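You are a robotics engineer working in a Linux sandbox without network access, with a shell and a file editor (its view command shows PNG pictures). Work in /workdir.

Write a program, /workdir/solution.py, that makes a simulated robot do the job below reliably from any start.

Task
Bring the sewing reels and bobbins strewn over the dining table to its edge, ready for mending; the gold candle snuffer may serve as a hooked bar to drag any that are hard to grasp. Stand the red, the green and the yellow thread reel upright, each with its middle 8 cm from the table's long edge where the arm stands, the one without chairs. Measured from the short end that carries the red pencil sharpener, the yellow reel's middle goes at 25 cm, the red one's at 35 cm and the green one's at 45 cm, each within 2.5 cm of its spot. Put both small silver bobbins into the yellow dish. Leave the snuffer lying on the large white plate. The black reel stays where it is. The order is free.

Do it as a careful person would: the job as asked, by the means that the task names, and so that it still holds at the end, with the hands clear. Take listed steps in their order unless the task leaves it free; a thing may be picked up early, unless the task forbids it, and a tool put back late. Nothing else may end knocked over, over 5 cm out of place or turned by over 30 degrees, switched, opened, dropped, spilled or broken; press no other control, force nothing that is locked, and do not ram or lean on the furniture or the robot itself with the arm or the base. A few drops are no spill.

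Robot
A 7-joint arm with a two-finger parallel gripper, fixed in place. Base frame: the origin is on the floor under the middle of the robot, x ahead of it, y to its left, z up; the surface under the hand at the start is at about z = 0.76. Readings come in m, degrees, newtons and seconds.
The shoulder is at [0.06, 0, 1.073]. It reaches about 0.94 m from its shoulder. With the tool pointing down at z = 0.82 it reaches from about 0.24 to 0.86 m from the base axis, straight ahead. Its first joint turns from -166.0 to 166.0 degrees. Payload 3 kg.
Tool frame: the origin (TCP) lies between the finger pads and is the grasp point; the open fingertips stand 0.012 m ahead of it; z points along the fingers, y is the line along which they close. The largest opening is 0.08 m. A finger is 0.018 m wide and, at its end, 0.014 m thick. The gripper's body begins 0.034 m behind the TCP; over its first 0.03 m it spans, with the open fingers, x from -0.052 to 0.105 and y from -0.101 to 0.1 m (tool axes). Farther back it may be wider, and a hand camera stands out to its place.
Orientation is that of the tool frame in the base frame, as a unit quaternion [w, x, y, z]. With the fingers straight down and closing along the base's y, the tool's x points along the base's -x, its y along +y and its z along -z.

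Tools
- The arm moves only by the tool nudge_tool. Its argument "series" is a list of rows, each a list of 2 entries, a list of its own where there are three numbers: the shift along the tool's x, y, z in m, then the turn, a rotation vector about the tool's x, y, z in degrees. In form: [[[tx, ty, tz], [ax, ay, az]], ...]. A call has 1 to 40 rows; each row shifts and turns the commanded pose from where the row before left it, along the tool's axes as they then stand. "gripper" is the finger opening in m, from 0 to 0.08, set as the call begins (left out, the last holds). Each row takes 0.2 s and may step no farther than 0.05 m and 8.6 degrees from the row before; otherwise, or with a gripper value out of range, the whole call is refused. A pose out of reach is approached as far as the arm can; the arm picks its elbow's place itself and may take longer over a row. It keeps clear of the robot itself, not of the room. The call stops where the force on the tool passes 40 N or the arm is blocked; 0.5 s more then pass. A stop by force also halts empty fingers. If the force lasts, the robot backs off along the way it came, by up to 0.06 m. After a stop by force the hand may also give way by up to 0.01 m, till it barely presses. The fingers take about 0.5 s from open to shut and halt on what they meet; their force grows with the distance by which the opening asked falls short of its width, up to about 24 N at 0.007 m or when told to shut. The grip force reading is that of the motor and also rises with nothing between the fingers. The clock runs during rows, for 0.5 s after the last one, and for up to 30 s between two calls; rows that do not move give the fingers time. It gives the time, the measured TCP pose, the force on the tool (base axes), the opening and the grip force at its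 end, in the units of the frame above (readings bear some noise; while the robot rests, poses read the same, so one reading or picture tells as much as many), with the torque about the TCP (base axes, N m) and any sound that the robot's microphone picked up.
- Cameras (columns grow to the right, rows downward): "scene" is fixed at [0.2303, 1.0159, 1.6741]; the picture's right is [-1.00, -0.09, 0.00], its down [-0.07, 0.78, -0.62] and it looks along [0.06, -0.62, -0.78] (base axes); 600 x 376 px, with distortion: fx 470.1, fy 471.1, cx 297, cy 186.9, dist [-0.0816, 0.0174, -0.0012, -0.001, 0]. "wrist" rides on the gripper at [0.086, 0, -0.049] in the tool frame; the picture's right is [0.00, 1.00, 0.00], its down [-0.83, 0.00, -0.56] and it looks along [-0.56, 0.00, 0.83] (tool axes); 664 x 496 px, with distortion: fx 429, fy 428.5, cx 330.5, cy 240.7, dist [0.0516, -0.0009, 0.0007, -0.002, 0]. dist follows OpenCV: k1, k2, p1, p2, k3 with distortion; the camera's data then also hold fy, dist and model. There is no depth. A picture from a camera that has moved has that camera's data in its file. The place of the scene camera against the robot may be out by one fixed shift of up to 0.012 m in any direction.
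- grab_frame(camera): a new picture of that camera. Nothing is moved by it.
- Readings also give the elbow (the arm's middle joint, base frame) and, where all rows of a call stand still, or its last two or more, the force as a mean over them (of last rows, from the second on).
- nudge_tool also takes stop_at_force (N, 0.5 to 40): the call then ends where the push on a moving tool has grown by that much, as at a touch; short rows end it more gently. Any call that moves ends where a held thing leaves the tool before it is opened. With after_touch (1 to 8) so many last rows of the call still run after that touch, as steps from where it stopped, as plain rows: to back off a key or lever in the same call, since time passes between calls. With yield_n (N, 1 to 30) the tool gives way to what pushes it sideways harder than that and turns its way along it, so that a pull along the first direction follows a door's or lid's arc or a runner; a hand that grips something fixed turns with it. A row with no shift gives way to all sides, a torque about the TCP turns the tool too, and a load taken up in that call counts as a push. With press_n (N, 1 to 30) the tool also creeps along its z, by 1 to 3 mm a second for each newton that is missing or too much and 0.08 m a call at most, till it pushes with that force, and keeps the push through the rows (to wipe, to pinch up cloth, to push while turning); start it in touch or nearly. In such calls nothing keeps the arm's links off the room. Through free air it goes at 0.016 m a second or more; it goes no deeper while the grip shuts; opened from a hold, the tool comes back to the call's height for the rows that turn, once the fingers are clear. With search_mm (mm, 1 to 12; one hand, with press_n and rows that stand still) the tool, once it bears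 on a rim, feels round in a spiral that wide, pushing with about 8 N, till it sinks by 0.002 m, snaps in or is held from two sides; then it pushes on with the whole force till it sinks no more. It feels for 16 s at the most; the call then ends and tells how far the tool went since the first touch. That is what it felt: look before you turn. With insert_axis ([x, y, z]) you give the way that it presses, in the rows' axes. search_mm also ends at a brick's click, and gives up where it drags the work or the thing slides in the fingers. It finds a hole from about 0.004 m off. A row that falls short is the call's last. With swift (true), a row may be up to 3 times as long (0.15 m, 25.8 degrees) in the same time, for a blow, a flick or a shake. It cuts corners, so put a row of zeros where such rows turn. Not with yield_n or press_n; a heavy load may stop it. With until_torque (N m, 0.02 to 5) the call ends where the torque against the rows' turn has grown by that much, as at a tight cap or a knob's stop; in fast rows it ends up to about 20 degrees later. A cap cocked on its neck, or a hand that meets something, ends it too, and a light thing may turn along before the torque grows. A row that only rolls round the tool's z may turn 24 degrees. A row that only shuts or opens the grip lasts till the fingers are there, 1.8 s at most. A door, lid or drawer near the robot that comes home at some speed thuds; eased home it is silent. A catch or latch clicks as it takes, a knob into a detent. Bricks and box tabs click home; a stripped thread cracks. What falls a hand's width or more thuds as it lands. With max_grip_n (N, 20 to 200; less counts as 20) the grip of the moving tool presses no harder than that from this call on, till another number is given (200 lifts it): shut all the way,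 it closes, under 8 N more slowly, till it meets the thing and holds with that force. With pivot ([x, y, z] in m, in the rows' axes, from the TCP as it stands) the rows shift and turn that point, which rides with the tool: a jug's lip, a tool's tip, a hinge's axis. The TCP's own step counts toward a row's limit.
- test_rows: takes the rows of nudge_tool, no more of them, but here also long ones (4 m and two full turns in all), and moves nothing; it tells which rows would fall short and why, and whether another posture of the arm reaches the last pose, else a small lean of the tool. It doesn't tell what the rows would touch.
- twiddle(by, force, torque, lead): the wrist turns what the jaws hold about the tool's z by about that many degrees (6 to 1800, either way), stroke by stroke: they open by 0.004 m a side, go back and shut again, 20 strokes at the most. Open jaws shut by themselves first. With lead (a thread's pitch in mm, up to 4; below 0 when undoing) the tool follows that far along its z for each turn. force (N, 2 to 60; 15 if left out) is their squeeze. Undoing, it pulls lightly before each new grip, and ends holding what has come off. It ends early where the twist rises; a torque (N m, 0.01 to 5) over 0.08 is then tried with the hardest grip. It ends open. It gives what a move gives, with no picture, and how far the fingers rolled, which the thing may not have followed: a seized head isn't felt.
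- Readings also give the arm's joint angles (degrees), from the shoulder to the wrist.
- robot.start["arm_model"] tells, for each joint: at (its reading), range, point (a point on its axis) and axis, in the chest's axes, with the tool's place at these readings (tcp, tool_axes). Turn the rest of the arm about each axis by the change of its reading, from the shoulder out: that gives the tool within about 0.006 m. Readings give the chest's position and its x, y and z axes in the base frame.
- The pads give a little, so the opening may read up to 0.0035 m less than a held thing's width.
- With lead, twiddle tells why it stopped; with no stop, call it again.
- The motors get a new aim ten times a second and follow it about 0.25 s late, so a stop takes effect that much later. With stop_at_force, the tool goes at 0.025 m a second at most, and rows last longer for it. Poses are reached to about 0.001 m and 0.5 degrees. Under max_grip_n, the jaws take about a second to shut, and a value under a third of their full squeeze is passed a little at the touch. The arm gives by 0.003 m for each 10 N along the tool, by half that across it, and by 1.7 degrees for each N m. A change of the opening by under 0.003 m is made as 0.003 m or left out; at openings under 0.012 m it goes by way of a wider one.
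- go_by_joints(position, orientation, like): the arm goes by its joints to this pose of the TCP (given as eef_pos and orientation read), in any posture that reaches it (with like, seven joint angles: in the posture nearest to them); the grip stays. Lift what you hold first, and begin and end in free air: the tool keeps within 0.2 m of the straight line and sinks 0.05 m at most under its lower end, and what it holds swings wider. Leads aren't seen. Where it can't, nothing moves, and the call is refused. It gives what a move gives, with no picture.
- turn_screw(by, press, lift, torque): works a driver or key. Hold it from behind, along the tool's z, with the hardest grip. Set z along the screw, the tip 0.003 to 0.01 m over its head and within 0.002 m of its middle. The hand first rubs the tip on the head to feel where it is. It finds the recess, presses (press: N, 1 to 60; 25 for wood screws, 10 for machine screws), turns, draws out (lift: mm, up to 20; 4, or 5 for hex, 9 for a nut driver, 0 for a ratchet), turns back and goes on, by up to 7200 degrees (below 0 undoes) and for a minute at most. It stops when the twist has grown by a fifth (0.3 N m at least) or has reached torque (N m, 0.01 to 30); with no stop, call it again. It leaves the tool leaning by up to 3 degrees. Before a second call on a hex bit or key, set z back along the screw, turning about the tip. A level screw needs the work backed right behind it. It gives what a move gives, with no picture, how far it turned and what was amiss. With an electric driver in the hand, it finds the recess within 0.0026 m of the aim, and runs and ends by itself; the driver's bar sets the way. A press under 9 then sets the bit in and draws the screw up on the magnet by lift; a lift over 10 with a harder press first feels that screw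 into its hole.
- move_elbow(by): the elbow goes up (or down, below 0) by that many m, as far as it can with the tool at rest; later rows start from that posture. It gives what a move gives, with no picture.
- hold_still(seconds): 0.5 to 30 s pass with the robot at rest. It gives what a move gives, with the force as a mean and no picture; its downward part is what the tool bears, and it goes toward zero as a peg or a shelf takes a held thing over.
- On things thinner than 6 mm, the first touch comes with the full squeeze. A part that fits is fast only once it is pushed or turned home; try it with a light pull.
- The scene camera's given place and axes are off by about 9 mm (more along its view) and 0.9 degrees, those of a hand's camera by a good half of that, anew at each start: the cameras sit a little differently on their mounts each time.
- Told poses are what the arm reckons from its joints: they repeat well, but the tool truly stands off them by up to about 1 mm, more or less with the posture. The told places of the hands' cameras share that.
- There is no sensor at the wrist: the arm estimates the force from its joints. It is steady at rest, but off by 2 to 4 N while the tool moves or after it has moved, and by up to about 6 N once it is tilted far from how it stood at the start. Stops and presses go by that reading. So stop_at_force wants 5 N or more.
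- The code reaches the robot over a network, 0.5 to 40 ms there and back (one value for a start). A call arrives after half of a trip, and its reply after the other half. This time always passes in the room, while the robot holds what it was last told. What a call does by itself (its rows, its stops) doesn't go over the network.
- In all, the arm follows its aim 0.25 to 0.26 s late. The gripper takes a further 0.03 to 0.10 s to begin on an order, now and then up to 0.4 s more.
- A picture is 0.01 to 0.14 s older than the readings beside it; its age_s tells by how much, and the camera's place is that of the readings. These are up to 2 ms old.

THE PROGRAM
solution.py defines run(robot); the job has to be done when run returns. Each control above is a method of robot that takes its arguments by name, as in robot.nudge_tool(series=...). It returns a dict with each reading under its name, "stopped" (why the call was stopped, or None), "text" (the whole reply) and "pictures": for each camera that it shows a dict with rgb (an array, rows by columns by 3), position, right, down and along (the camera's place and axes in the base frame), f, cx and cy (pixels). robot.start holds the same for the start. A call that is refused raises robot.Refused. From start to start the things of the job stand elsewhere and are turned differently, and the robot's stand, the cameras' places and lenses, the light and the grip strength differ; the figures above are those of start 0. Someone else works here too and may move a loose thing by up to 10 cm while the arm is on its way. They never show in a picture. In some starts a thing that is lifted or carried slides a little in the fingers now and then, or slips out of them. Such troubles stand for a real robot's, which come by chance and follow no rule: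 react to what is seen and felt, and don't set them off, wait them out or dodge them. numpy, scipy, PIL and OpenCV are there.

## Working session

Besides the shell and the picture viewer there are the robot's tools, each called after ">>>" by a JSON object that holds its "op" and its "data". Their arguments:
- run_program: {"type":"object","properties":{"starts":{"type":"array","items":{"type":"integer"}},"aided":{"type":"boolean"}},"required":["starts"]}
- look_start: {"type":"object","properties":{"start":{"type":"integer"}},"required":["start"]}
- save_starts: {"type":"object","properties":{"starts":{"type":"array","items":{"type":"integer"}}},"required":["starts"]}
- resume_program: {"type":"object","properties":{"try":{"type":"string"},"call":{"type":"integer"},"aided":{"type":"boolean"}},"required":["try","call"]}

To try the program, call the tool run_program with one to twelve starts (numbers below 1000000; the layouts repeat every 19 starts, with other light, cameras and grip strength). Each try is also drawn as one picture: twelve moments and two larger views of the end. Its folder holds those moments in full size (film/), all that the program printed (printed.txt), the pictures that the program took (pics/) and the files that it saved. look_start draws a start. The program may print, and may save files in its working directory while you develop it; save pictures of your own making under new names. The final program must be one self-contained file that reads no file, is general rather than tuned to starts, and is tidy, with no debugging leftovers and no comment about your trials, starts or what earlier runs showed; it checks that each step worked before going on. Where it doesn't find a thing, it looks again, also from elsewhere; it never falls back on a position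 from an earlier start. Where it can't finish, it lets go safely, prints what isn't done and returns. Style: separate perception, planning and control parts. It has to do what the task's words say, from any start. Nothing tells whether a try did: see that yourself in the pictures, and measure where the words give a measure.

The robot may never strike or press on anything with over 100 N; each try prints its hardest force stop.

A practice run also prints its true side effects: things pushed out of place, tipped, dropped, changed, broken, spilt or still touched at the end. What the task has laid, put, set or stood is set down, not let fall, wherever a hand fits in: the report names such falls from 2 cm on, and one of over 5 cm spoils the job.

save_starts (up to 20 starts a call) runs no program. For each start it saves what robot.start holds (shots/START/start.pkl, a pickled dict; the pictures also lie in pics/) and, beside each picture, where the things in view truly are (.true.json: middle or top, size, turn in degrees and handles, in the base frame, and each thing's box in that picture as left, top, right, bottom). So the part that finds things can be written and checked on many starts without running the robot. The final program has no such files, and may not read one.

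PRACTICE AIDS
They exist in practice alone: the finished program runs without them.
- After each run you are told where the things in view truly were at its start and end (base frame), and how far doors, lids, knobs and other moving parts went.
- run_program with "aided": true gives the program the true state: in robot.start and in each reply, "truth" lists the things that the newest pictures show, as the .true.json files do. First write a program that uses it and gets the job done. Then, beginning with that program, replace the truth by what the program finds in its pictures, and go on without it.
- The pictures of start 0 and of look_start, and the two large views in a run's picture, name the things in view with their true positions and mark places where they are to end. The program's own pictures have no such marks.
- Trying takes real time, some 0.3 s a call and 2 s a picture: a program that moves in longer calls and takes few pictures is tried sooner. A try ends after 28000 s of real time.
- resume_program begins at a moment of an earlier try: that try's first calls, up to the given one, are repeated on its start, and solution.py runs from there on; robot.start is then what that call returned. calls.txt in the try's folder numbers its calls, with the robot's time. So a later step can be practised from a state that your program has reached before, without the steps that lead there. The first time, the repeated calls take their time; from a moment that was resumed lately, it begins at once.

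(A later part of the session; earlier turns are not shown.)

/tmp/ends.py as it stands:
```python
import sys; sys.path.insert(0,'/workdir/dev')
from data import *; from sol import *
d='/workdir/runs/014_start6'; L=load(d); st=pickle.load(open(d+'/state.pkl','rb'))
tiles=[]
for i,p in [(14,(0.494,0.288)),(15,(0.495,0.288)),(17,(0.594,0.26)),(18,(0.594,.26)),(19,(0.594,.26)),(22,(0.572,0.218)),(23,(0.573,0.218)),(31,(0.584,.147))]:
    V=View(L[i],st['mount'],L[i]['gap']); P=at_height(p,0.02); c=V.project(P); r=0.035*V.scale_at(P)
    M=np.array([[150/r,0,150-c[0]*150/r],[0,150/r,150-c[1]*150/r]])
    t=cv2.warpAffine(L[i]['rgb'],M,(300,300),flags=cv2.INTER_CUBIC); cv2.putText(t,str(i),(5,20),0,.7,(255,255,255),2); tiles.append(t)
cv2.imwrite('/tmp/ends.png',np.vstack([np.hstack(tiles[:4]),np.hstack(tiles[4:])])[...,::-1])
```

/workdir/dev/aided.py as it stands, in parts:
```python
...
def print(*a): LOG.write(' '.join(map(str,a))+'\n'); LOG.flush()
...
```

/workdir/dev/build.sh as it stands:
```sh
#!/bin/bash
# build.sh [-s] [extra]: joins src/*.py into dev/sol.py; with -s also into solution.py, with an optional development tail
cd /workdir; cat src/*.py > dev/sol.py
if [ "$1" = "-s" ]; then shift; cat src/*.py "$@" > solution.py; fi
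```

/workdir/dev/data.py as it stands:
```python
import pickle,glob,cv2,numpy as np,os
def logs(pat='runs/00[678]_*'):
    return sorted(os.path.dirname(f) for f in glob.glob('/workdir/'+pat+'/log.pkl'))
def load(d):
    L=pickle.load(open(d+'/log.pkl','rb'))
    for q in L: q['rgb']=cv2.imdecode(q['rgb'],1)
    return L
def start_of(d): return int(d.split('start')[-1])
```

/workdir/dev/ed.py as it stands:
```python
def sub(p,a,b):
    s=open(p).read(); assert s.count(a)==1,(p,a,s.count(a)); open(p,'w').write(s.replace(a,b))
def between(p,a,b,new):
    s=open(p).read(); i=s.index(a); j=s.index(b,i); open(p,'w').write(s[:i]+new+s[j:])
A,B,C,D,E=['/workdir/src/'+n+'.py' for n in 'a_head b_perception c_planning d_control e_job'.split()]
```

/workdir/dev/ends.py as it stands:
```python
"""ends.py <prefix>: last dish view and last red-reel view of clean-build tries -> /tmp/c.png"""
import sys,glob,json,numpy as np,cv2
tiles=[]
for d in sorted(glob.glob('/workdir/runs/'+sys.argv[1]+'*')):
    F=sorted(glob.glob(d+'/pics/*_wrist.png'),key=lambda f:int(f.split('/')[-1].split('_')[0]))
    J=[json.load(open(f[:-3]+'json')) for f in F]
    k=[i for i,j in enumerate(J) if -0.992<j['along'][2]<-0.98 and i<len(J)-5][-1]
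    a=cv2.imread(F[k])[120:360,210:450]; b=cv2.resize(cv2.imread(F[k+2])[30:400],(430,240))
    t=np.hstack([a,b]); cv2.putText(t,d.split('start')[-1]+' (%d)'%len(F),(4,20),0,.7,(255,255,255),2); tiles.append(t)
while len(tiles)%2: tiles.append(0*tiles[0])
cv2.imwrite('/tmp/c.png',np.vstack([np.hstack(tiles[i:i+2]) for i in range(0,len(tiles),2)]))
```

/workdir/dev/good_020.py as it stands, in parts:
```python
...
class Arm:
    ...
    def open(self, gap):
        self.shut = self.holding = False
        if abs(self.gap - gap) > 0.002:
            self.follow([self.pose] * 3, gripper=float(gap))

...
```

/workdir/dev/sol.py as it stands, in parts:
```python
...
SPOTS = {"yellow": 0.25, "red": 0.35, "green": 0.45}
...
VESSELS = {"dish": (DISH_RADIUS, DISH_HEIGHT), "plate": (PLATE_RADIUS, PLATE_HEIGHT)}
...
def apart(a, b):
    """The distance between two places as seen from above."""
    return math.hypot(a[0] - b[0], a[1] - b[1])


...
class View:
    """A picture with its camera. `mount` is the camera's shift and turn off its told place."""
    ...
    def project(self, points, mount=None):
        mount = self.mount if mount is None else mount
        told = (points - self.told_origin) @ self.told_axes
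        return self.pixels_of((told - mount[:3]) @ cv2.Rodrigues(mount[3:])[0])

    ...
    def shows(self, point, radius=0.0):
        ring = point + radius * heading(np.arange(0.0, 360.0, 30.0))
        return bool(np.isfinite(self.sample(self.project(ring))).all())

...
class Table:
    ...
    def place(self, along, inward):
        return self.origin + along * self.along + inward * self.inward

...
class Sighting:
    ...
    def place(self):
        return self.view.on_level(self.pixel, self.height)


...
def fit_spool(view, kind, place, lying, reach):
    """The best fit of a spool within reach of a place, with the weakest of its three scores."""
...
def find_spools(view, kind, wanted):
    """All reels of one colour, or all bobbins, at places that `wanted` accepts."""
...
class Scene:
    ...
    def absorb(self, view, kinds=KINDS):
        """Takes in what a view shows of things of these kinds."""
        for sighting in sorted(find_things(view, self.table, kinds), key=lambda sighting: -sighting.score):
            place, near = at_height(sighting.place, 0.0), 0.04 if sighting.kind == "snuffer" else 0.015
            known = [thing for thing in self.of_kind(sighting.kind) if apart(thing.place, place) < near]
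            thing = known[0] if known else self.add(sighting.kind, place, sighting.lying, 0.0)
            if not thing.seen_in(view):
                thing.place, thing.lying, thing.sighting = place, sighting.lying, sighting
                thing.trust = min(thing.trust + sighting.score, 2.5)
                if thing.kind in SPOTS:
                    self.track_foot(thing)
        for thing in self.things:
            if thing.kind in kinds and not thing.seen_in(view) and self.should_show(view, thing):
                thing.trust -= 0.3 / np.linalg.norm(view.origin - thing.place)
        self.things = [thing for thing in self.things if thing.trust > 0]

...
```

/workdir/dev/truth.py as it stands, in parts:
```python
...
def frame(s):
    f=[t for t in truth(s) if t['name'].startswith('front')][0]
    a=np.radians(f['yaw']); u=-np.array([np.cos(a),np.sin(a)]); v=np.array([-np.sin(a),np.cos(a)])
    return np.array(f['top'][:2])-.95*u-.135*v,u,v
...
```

View /tmp/c.png

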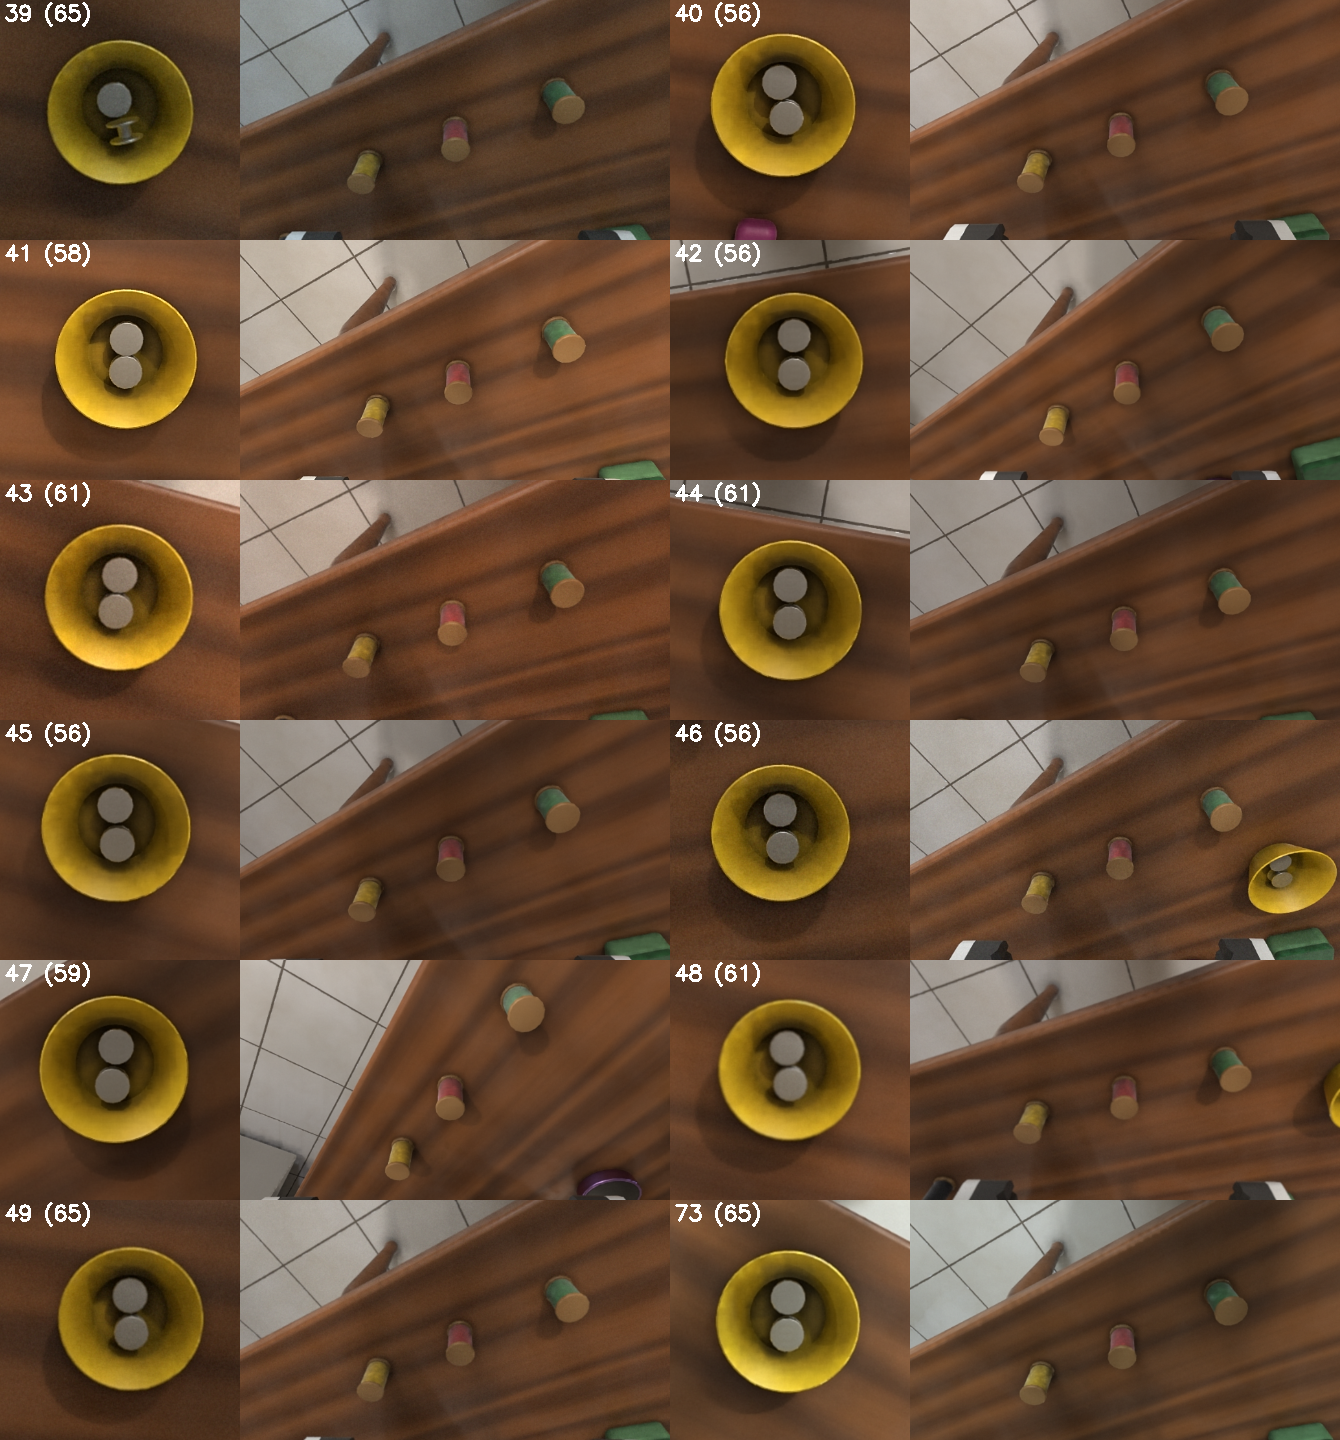

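```bash
cd /workdir && head -5 runs/024_start73/calls.txt | cut -c1-200; for d in runs/024_*; do echo $d $(grep -ci "left the tool\|slip" $d/calls.txt) $(grep -ci "stopp" $d/calls.txt) $(grep -ci "refus" $d/calls.txt); done; cat > dev/measpics.py <<'E'
"""measpics.py <run dirs>: reel places in the true table frame from the last wrist pictures (told camera)"""
import sys,glob,json; sys.path.insert(0,'/workdir/dev')
from sol import *; from truth import frame
for d in sys.argv[1:]:
    s=int(d.split('start')[-1]); c,u,v=frame(s); out={}
    for f in sorted(glob.glob(d+'/pics/*_wrist.png'),key=lambda f:int(f.split('/')[-1].split('_')[0]))[-9:]:
        p=json.load(open(f[:-3]+'json')); p['rgb']=cv2.imread(f)[...,::-1]; V=View(p,None,.08)
        for k in SPOTS:
            for x in find_spools(V,k,lambda q:np.linalg.norm(q-V.origin)<.4): out.setdefault(k,[]).append([(x.place[:2]-c)@u,(x.place[:2]-c)@v-.008])
    print(s,{k:np.median(x,0).round(3).tolist() for k,x in out.items()})
E
python3 dev/measpics.py runs/024_start43 runs/024_start73 runs/024_start44
```

```text
1 1.7 s go_by_joints
2 1.7 s grab_frame
3 4.6 s go_by_joints
4 4.6 s grab_frame
5 6.3 s go_by_joints
runs/024_start39 0 0 0
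runs/024_start40 0 0 0
runs/024_start41 0 0 0
runs/024_start42 0 0 0
runs/024_start43 0 0 0
runs/024_start44 0 0 0
runs/024_start45 0 0 0
runs/024_start46 0 0 0
runs/024_start47 0 0 0
runs/024_start48 0 0 0
runs/024_start49 0 0 0
runs/024_start73 0 0 0
43 {'yellow': [0.243, 0.083], 'red': [0.346, 0.082], 'green': [0.448, 0.081]}
73 {'yellow': [0.241, 0.081], 'red': [0.343, 0.081], 'green': [0.444, 0.08]}
44 {'yellow': [0.247, 0.086], 'red': [0.347, 0.085], 'green': [0.448, 0.086]}
```

```bash
cd /workdir && cat > dev/seq.py <<'E'
"""seq.py <prefix>: sequence of views of clean-build tries: D dish check, H hover, N near (about to grip), O over vessel, . other"""
import sys,glob,json,numpy as np
for d in sorted(glob.glob('/workdir/runs/'+sys.argv[1]+'*')):
    F=sorted(glob.glob(d+'/pics/*_wrist.json'),key=lambda f:int(f.split('/')[-1].split('_')[0])); o=''
    for f in F:
        j=json.load(open(f)); r,dn,al=(np.array(j[k]) for k in('right','down','along'))
        x=-.827*dn-.562*al; z=-.562*dn+.827*al; t=np.array(j['position'])-.086*x+.049*z; h=t[2]-.76
        o+='D' if -0.992<al[2]<-0.98 and h>.18 else '.' if h>.18 else 'H' if h>.11 and o[-1]!='N' else 'N' if o[-1]=='H' else 'O'
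    print(d.split('start')[-1].rjust(4),o,o.count('N'))
E
python3 dev/seq.py 024
```

```text
  39 ..............D.HNOD..........HNOD.HN..HN..HN.......HNO...D...... 6
  40 ..............D.HNOD.HNOD.HN..HN..HN.......HNO...D...... 6
  41 ..............D.HNOD.HNOD.HN..HN..HN.........HNO...D...... 6
  42 ..............D.HNOD.HNOD.HN..HN..HN.......HNO...D...... 6
  43 ..............D.HN.HNOD.HNOD.HN..HN..HN.........HNO...D...... 7
  44 ..............D.HNOD.HNOD.HN..HN..HN.......HN...HNO...D...... 7
  45 ..............D.HNOD.HNOD.HN..HN..HN.......HNO...D...... 6
  46 ..............D.HNOD.HNOD.HN..HN..HN.......HNO...D...... 6
  47 ...............D.HNOD.HNOD.HN..HN..HN.........HNO...D...... 6
  48 ..............D.HNOD.HN.HNOD.HN..HN..HN.........HNO...D...... 7
  49 ..............D.HNOD.HNOD.HN..HN..HN.........HN.....HNO...D...... 7
  73 ..............D.HN.HNOD.HNOD.HN..HN..HN.........HNO.....D........ 7
```

```bash
cd /workdir && cat > dev/strip.py <<'E'
"""strip.py dir:first:count ... -> /tmp/c.png, one row of up to 6 pictures each"""
import sys,glob,numpy as np,cv2
rows=[]
for a in sys.argv[1:]:
    d,i,n=a.split(':'); i,n=int(i),int(n)
    F=sorted(glob.glob('/workdir/runs/'+d+'/pics/*_wrist.png'),key=lambda f:int(f.split('/')[-1].split('_')[0]))
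    T=[]
    for f in F[i:i+n]:
        t=cv2.resize(cv2.imread(f),(332,248),interpolation=cv2.INTER_AREA); cv2.putText(t,d[9:]+' '+f.split('/')[-1][:3],(4,20),0,.6,(255,255,255),2); T.append(t)
    while len(T)%4: T.append(0*T[0])
    rows+=[np.hstack(T[k:k+4]) for k in range(0,len(T),4)]
cv2.imwrite('/tmp/c.png',np.vstack(rows))
E
python3 dev/strip.py 024_start43:15:4 024_start44:42:4 024_start48:20:4 024_start49:44:4 024_start73:15:4
```

```text
(no output)
```

View /tmp/c.png

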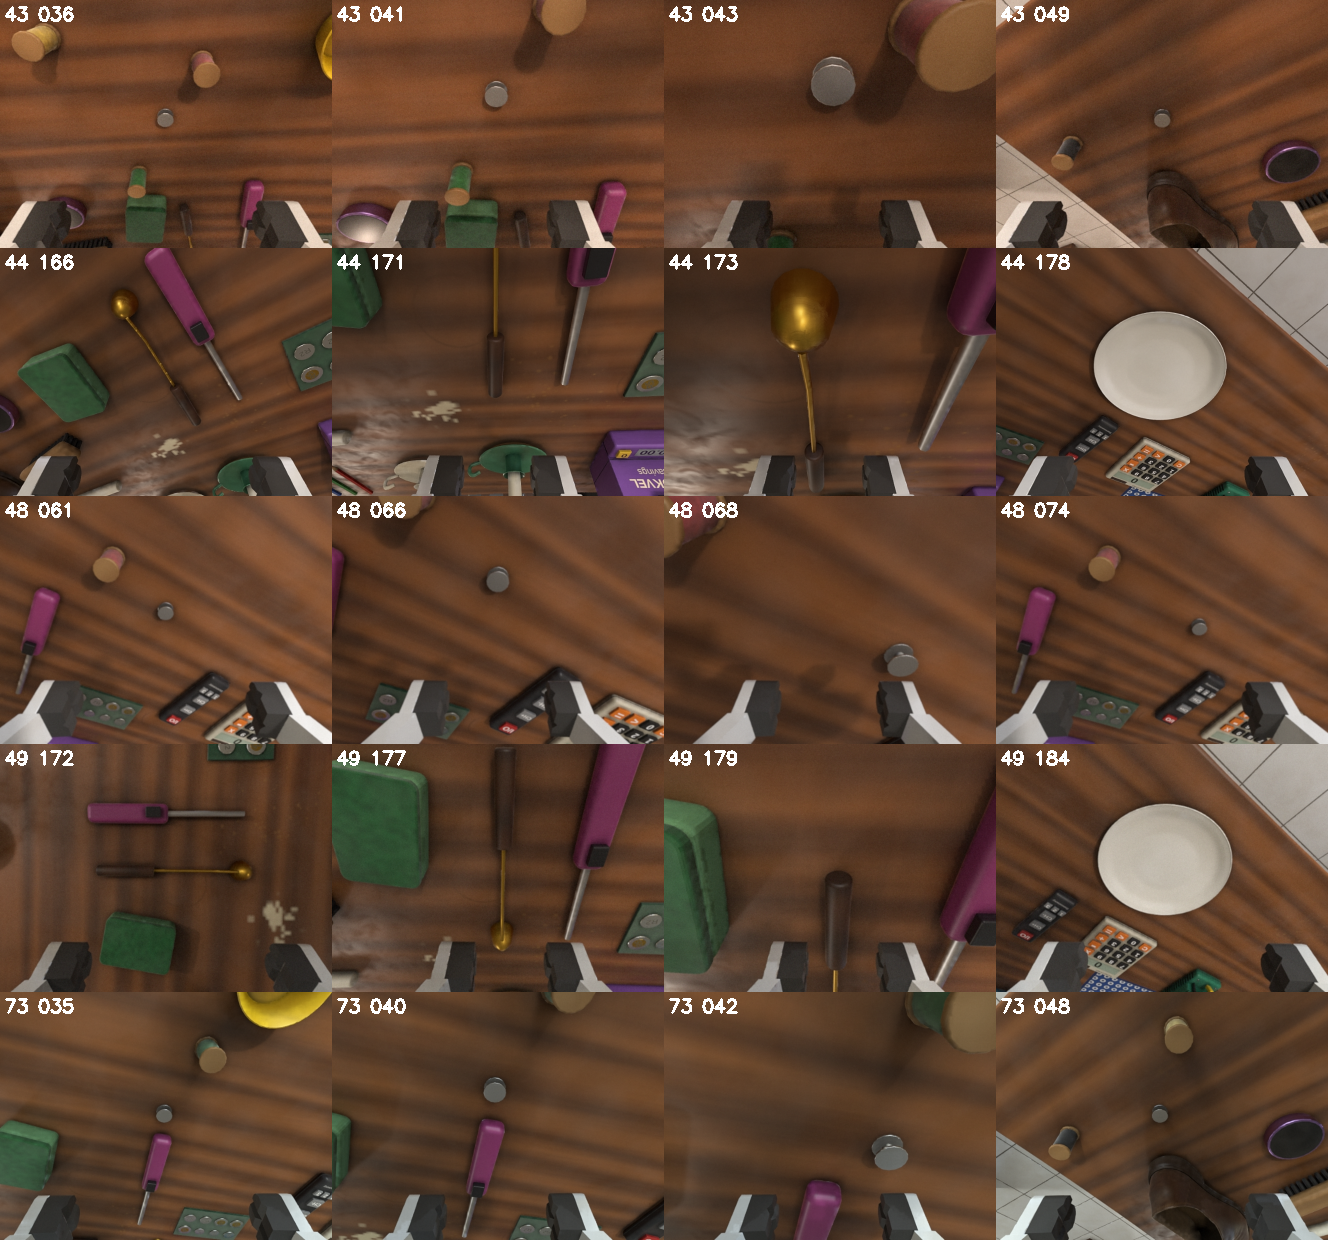

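```bash
cd /workdir; dev/build.sh -s dev/tail.py
```

```text
(no output)
```

>>> {"op": "run_program", "data": {"starts": [39,49], "aided": true}}

```text
start 39: the program ran to its end; ended at 246 s after 184 calls; force stops 0; side effects: none; picture: runs/025_start39/film.png
truly, at the start (base frame, m): reel of thread middle [0.51, 0.451, 0.78], turned -36.0 degrees; front of the dining table top [0.156, 0.649, 0.76], turned -44.0 degrees; reel of thread middle [0.619, 0.281, 0.78], turned 152.0 degrees; reel of thread middle [0.247, 0.472, 0.78], turned 121.0 degrees; bobbin middle [0.233, 0.418, 0.766], turned 5.0 degrees; sweet dish middle [0.385, 0.5, 0.778], turned -16.0 degrees; bobbin middle [0.697, 0.214, 0.766], turned 34.0 degrees; candle snuffer middle [0.637, 0.586, 0.774], turned -142.0 degrees; side plate middle [0.099, 0.674, 0.77], turned 102.0 degrees
truly, at the end (base frame, m): reel of thread middle [0.625, 0.126, 0.78], turned -65.0 degrees; front of the dining table top [0.156, 0.649, 0.76], turned -44.0 degrees; reel of thread middle [0.553, 0.196, 0.78], turned 152.0 degrees; reel of thread middle [0.481, 0.266, 0.78], turned 84.0 degrees; bobbin middle [0.378, 0.489, 0.77], turned -19.0 degrees; sweet dish middle [0.384, 0.5, 0.778], turned -18.0 degrees; bobbin middle [0.39, 0.511, 0.77], turned 70.0 degrees; candle snuffer middle [0.101, 0.697, 0.791], turned -100.0 degrees; side plate middle [0.099, 0.674, 0.77], turned 102.0 degrees; calculator equals key middle [0.237, 0.845, 0.776], slid to -0.0 (shut 0.0, open 0.002); calculator back key middle [0.217, 0.864, 0.776], slid to -0.0 (shut 0.0, open 0.002); calculator zero key middle [0.196, 0.884, 0.776], slid to -0.0 (shut 0.0, open 0.002); calculator clear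 key middle [0.176, 0.903, 0.776], slid to -0.0 (shut 0.0, open 0.002); tv remote one key middle [0.309, 0.791, 0.778], slid to -0.0 (shut 0.0, open 0.002); tv remote two key middle [0.317, 0.781, 0.778], slid to -0.0 (shut 0.0, open 0.002); calculator plus key middle [0.255, 0.864, 0.776], slid to -0.0 (shut 0.0, open 0.002)
truly, parts that move: tv remote channel down key slides from 0 (shut) to 2 (open) mm: -0 at the start, -0 to -0 on the way, -0 at the end; calculator equals key slides from 0 (shut) to 2 (open) mm: -0 at the start, -0 to -0 on the way, -0 at the end; tv remote three key slides from 0 (shut) to 2 (open) mm: -0 at the start, -0 to -0 on the way, -0 at the end; tv remote two key slides from 0 (shut) to 2 (open) mm: -0 at the start, -0 to -0 on the way, -0 at the end; tv remote one key slides from 0 (shut) to 2 (open) mm: -0 at the start, -0 to -0 on the way, -0 at the end; calculator back key slides from 0 (shut) to 2 (open) mm: -0 at the start, -0 to -0 on the way, -0 at the end; calculator zero key slides from 0 (shut) to 2 (open) mm: -0 at the start, -0 to -0 on the way, -0 at the end; calculator clear key slides from 0 (shut) to 2 (open) mm: -0 at the start, -0 to -0 on the way, -0 at the end
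Done: the reels stand on their spots, the bobbins are in the dish, the snuffer is on the plate.

start 49: the program ran to its end; ended at 244 s after 186 calls; force stops 0; side effects: none; picture: runs/025_start49/film.png
truly, at the start (base frame, m): reel of thread middle [0.541, 0.071, 0.78], turned -74.0 degrees; front of the dining table top [0.198, 0.6, 0.76], turned -48.0 degrees; reel of thread middle [0.578, 0.169, 0.78], turned 49.0 degrees; reel of thread middle [0.506, 0.264, 0.78], turned 51.0 degrees; bobbin middle [0.412, 0.455, 0.766], turned -79.0 degrees; sweet dish middle [0.395, 0.33, 0.778], turned -160.0 degrees; bobbin middle [0.682, -0.042, 0.766], turned 115.0 degrees; candle snuffer middle [0.652, 0.496, 0.774], turned 42.0 degrees; side plate middle [0.168, 0.663, 0.77], turned -144.0 degrees
truly, at the end (base frame, m): reel of thread middle [0.627, 0.045, 0.78], turned -77.0 degrees; front of the dining table top [0.198, 0.6, 0.76], turned -48.0 degrees; reel of thread middle [0.56, 0.12, 0.78], turned 44.0 degrees; reel of thread middle [0.494, 0.194, 0.78], turned 42.0 degrees; sweet dish middle [0.393, 0.331, 0.778], turned -161.0 degrees; bobbin middle [0.385, 0.322, 0.77], turned 163.0 degrees; candle snuffer middle [0.163, 0.639, 0.791], turned 80.0 degrees; side plate middle [0.168, 0.663, 0.77], turned -144.0 degrees; calculator equals key middle [0.292, 0.789, 0.776], slid to -0.0 (shut 0.0, open 0.002); calculator back key middle [0.274, 0.81, 0.776], slid to -0.0 (shut 0.0, open 0.002); calculator zero key middle [0.255, 0.831, 0.776], slid to -0.0 (shut 0.0, open 0.002); tv remote one key middle [0.36, 0.73, 0.778], slid to -0.0 (shut 0.0, open 0.002); calculator clear key middle [0.237, 0.852, 0.776], slid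 to -0.0 (shut 0.0, open 0.002); tv remote two key middle [0.367, 0.72, 0.778], slid to -0.0 (shut 0.0, open 0.002); tv remote three key middle [0.375, 0.709, 0.778], slid to -0.0 (shut 0.0, open 0.002); calculator plus key middle [0.313, 0.807, 0.776], slid to -0.0 (shut 0.0, open 0.002)
truly, parts that move: tv remote three key slides from 0 (shut) to 2 (open) mm: -0 at the start, -0 to -0 on the way, -0 at the end; tv remote two key slides from 0 (shut) to 2 (open) mm: -0 at the start, -0 to -0 on the way, -0 at the end; tv remote one key slides from 0 (shut) to 2 (open) mm: -0 at the start, -0 to -0 on the way, -0 at the end; calculator equals key slides from 0 (shut) to 2 (open) mm: -0 at the start, -0 to -0 on the way, -0 at the end; tv remote channel down key slides from 0 (shut) to 2 (open) mm: -0 at the start, -0 to -0 on the way, -0 at the end; calculator back key slides from 0 (shut) to 2 (open) mm: -0 at the start, -0 to -0 on the way, -0 at the end; calculator plus key slides from 0 (shut) to 2 (open) mm: -0 at the start, -0 to -0 on the way, -0 at the end; calculator zero key slides from 0 (shut) to 2 (open) mm: -0 at the start, -0 to -0 on the way, -0 at the end
Done: the reels stand on their spots, the bobbins are in the dish, the snuffer is on the plate.
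```

```bash
cd /workdir && dev/build.sh -s; sed -n '1,/plan_reel_stand/p' runs/025_start39/dbg.txt | cut -c1-230 | grep -v "nudge_tool  z" | head -48; echo; grep -n "snuffer_\|triang" runs/025_start49/dbg.txt | cut -c1-160
```

```text
  38.9    calibrate_mount [-0.001  0.003  0.001  0.002  0.005  0.001] 0.2s
  38.9 pic 0 do dish[0.384 0.5  ]/1.0(0.99) bobbin[0.232 0.418]/0.9(0.94) yellow[0.51  0.451]/0.9(0.90) red[0.619 0.281]/0.9(0.87) green[0.247 0.471]/0.9(0.86) snuffer[0.633 0.583]@219/0.6(0.58)
  38.9 pic 1 do dish[0.384 0.499]/2.0(0.99) bobbin[0.232 0.418]/1.9(0.94) green[0.247 0.472]/1.8(0.90) snuffer[0.634 0.587]@219/1.1(0.56) plate[0.097 0.673]/1.0(1.00)
  38.9 pic 2 do plate[0.098 0.673]/2.0(0.99)
  38.9 pic 3 do 
  38.9 pic 4 do snuffer[0.636 0.585]@218/1.9(0.77)
  38.9 pic 5 do red[0.618 0.281]/1.8(0.90) snuffer[0.637 0.583]@220/2.5(0.66) bobbin[0.696 0.214]/0.9(0.94)
  38.9 pic 6 do 
  38.9 pic 7 do 
  38.9 pic 8 do yellow[0.507 0.453]/1.7(0.83) red[0.618 0.281]/2.5(0.85) bobbin[0.697 0.214]/1.9(0.94)
  38.9 pic 9 do dish[0.386 0.5  ]/2.5(0.99) yellow[0.509 0.451]/2.5(0.84) red[0.619 0.281]/2.5(0.86) green[0.247 0.472]/2.5(0.79)
  38.9 pic 10 do dish[0.385 0.499]/2.5(0.99) green[0.247 0.472]/2.5(0.75) plate[0.098 0.673]/2.5(0.87)
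  38.9 pic 11 do dish[0.386 0.499]/2.5(0.99) bobbin[0.233 0.418]/1.5(0.83) yellow[0.51  0.451]/2.5(0.83) red[0.618 0.28 ]/2.5(0.88) green[0.247 0.472]/2.5(0.87)
  38.9 pic 12 do 
  57.5 pic 13 inspect dish[0.385 0.5  ]/2.5(1.00) yellow[0.51  0.451]/2.5(0.89) green[0.246 0.472]/2.5(0.80)
  57.5    dish_contents 0 [0. 0. 0.] 0.0s
  60.5 pic 14 inspect red[0.619 0.282]/2.5(0.89) bobbin[0.697 0.215]/2.5(0.95)
  60.5    plan_spool_grasp Grasp(Pose([0.693 0.214 0.776] yaw19 tw0 p0 r0 st0.587) gap0.047 s0.000) 0.0s
  65.1 pic 15 hover red[0.619 0.282]/2.5(0.87) bobbin[0.697 0.214]/2.5(0.96)
  66.3 pic 16 take bobbin[0.697 0.215]/2.5(0.94)
  70.1    plan_dish_drop Pose([0.389 0.506 0.796] yaw57 tw0 p0 r0 st0.520) 0.0s
  70.1    plan_carry path18 z0.833 mid[0.532 0.368 0.833] 0.0s
  76.0 pic 17 bring_over dish[0.383 0.499]/2.5(0.97)
  85.2 pic 18 inspect dish[0.385 0.501]/2.5(1.00) yellow[0.51  0.451]/2.5(0.88) green[0.246 0.472]/2.5(0.80)
  85.2    dish_contents 1 [0.004 0.009 0.   ] 0.0s
  88.3 pic 19 inspect dish[0.378 0.499]/2.5(0.76) bobbin[0.232 0.418]/2.4(0.93) green[0.247 0.472]/2.5(0.86)
  88.3    plan_spool_grasp Grasp(Pose([0.234 0.422 0.776] yaw68 tw0 p0 r0 st0.378) gap0.047 s0.000) 0.0s
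  92.0 pic 20 hover bobbin[0.233 0.418]/2.5(0.92) green[0.247 0.472]/2.5(0.84)
  93.3 pic 21 take bobbin[0.233 0.419]/2.5(0.92)
  97.0    plan_dish_drop Pose([0.375 0.492 0.796] yaw67 tw10 p0 r0 st0.501) 0.0s
  97.0    plan_carry path8 z0.829 mid[0.315 0.462 0.829] 0.0s
 100.4 pic 22 bring_over dish[0.385 0.501]/2.5(0.96)
 100.4    plan_dish_drop Pose([0.382 0.494 0.796] yaw67 tw10 p0 r0 st0.506) 0.0s
 100.4    plan_carry path2 z0.829 mid[0.382 0.494 0.829] 0.0s
 102.1 pic 23 bring_over dish[0.383 0.499]/2.5(0.94)
 111.1 pic 24 inspect dish[0.384 0.5  ]/2.5(1.00) yellow[0.51  0.451]/2.5(0.90) green[0.247 0.472]/2.5(0.80)
 111.1    dish_contents 2 [-0.001 -0.001  0.   ] 0.0s
 113.5 pic 25 inspect red[0.619 0.281]/2.5(0.92)
 113.5    plan_spool_grasp Grasp(Pose([0.619 0.281 0.788] yaw27 tw0 p0 r0 st0.543) gap0.052 s0.000) 0.0s
 117.3 pic 26 hover red[0.619 0.282]/2.5(0.88)
 118.7 pic 27 take red[0.619 0.282]/2.5(0.77)
 122.7    plan_reel_stand Pose([0.554 0.196 0.788] yaw22 tw0 p0 r0 st0.450) 0.0s

78: 189.8    triangulate_snuffer [ 0.652  0.497 41.7    0.     0.   ] 0.1s
79: 189.8    snuffer_roll -180.0 -0.005988080054521561 0.0s
80: 195.0    triangulate_snuffer [ 0.651  0.497 41.7    0.     0.   ] 0.1s
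81: 195.0    snuffer_roll -60.0 -0.16217326357339823 0.0s
82: 195.0    plan_snuffer_grasp Grasp(Pose([0.622 0.47  0.774] yaw42 tw2 p0 r0 st0.650) gap0.031 s-0.040) 0.2s
84: 200.9    shows_snuffer_at True 0.0s
86: 202.4    shows_snuffer_at True 0.0s
89: 206.3    plan_snuffer_rest Pose([0.156 0.6   0.792] yaw80 tw-1 p3 r0 st0.536) 0.0s
96: 226.5    triangulate_snuffer [ 0.163  0.64  80.023  0.019 -0.034] 0.1s
97: 226.5    snuffer_roll -140.0 -0.2104125563055277 0.0s
98: 226.5    snuffer_roll -140.0 -0.2104125563055277 0.0s
107: 244.1    triangulate_snuffer [ 0.163  0.641 80.027  0.018 -0.028] 0.1s
108: 244.1    snuffer_roll 140.0 -0.1941904971996944 0.0s
109: 244.1    snuffer_roll 140.0 -0.1941904971996944 0.0s
```

```bash
cd /workdir && python3 dev/strip.py 024_start39:14:20
```

```text
(no output)
```

View /tmp/c.png

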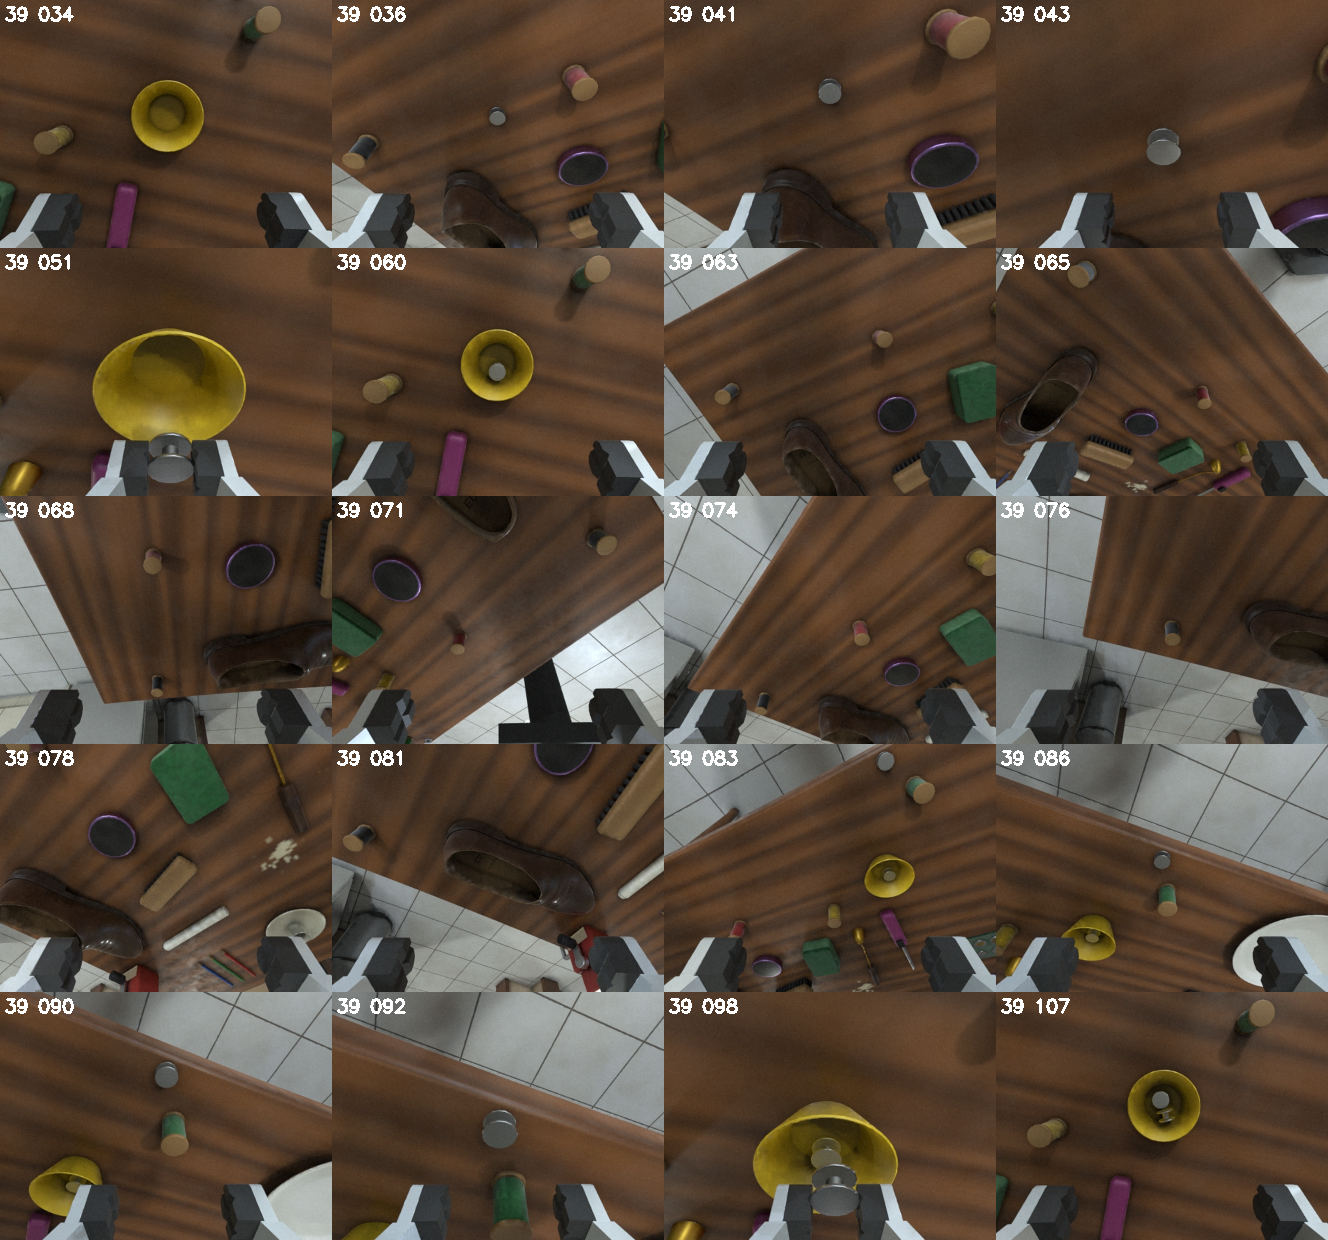

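```bash
cd /workdir && python3 - <<'E'
import re,glob,numpy as np
R=[]
for f in glob.glob('runs/0[12][05]_*/dbg.txt'):
    L=open(f).read().splitlines(); ref=None
    for i,l in enumerate(L):
        m=re.search(r'pic \d+ (\w+) .*?dish\[\s*(\S+)\s+([-\d.]+)\s*\]/\S+\((\S+)\)',l)
        if not m: continue
        p=np.array([float(m[2]),float(m[3])])
        if 'dish_contents' in L[i+1]: ref=p; continue
        if ref is not None: R.append((m[1],float(m[4]),1000*np.linalg.norm(p-ref)))
for tag in ('bring_over','other'):
  for lo,hi in ((.7,.85),(.85,.9),(.9,.95),(.95,.975),(.975,1.01)):
    e=[r[2] for r in R if (r[0]=='bring_over')==(tag=='bring_over') and lo<=r[1]<hi]
    if e: print(tag,lo,hi,len(e),np.percentile(e,[50,90,100]).round(1))
E
```

```text
bring_over 0.9 0.95 2 [2.8 2.8 2.8]
bring_over 0.95 0.975 18 [1.2 2.9 3.2]
bring_over 0.975 1.01 22 [2.2 2.8 3.6]
other 0.7 0.85 1 [7.3 7.3 7.3]
other 0.95 0.975 2 [2.9 3.5 3.6]
other 0.975 1.01 93 [1.4 2.2 3.2]
```

```bash
cd /workdir && python3 - <<'E'
import sys; sys.path.insert(0,'dev')
from ed import *
sub(B,'''                thing.place, thing.lying, thing.sighting = place, sighting.lying, sighting
''','''                # A rim that is partly hidden only tells of a vessel's larger shifts.
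                if thing.kind not in VESSELS or sighting.score > 0.9 or apart(thing.place, place) > 0.01:
                    thing.place = place
                thing.lying, thing.sighting = sighting.lying, sighting
''')
E
dev/build.sh -s; python3 - <<'E'
import sys,glob,json; sys.path.insert(0,'/workdir/dev')
from sol import *
P=np.array([.233,.418,.768])
for f in sorted(glob.glob('runs/024_start39/pics/*_wrist.png'))[:32]:
    p=json.load(open(f[:-3]+'json')); p['rgb']=cv2.imread(f)[...,::-1]; V=View(p,np.array([-0.001,0.003,0.001,0.002,0.005,0.001]),.08)
    if V.shows(P,0.005):
        fs=find_spools(V,'bobbin',lambda q:apart(q,P)<.03); b,w=fit_spool(V,'bobbin',P,None,.012)
        print(f[-13:],V.project(P).round(),np.linalg.norm(V.origin-P).round(2),V.shows(P,.0225),[round(x.score,2) for x in fs],round(b.score,2),round(w,2),round(fit_spool(V,'black',b.place,None,.018)[0].score,2))
E
```

```text
000_wrist.png [355. 255.] 0.47 True [0.93] 0.93 0.88 0.32
002_wrist.png [559. 169.] 0.42 True [0.94] 0.94 0.9 0.26
005_wrist.png [174. 167.] 0.39 True [0.95] 0.95 0.91 0.28
024_wrist.png [223. 339.] 0.51 True [] 0.72 0.55 0.24
026_wrist.png [518. 228.] 0.44 True [] 0.78 0.39 0.32
029_wrist.png [132. 134.] 0.39 True [] 0.82 0.7 0.25
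071_wrist.png [191. 492.] 0.76 False [] 0.72 0.57 0.16
083_wrist.png [442.  35.] 0.32 False [0.94] 0.94 0.91 0.28
086_wrist.png [331. 232.] 0.28 True [0.94] 0.94 0.91 0.27
090_wrist.png [331. 166.] 0.2 True [0.92] 0.92 0.9 0.27
092_wrist.png [332. 274.] 0.13 True [0.91] 0.91 0.86 0.27
```

```bash
cd /workdir && cp solution.py dev/cand_026.py && tail -5 solution.py
```

```text
    job.let_go()
    for part in undone:
        print("Not done:", part)
    if not undone:
        print("Done: the reels stand on their spots, the bobbins are in the dish, the snuffer is on the plate.")
```

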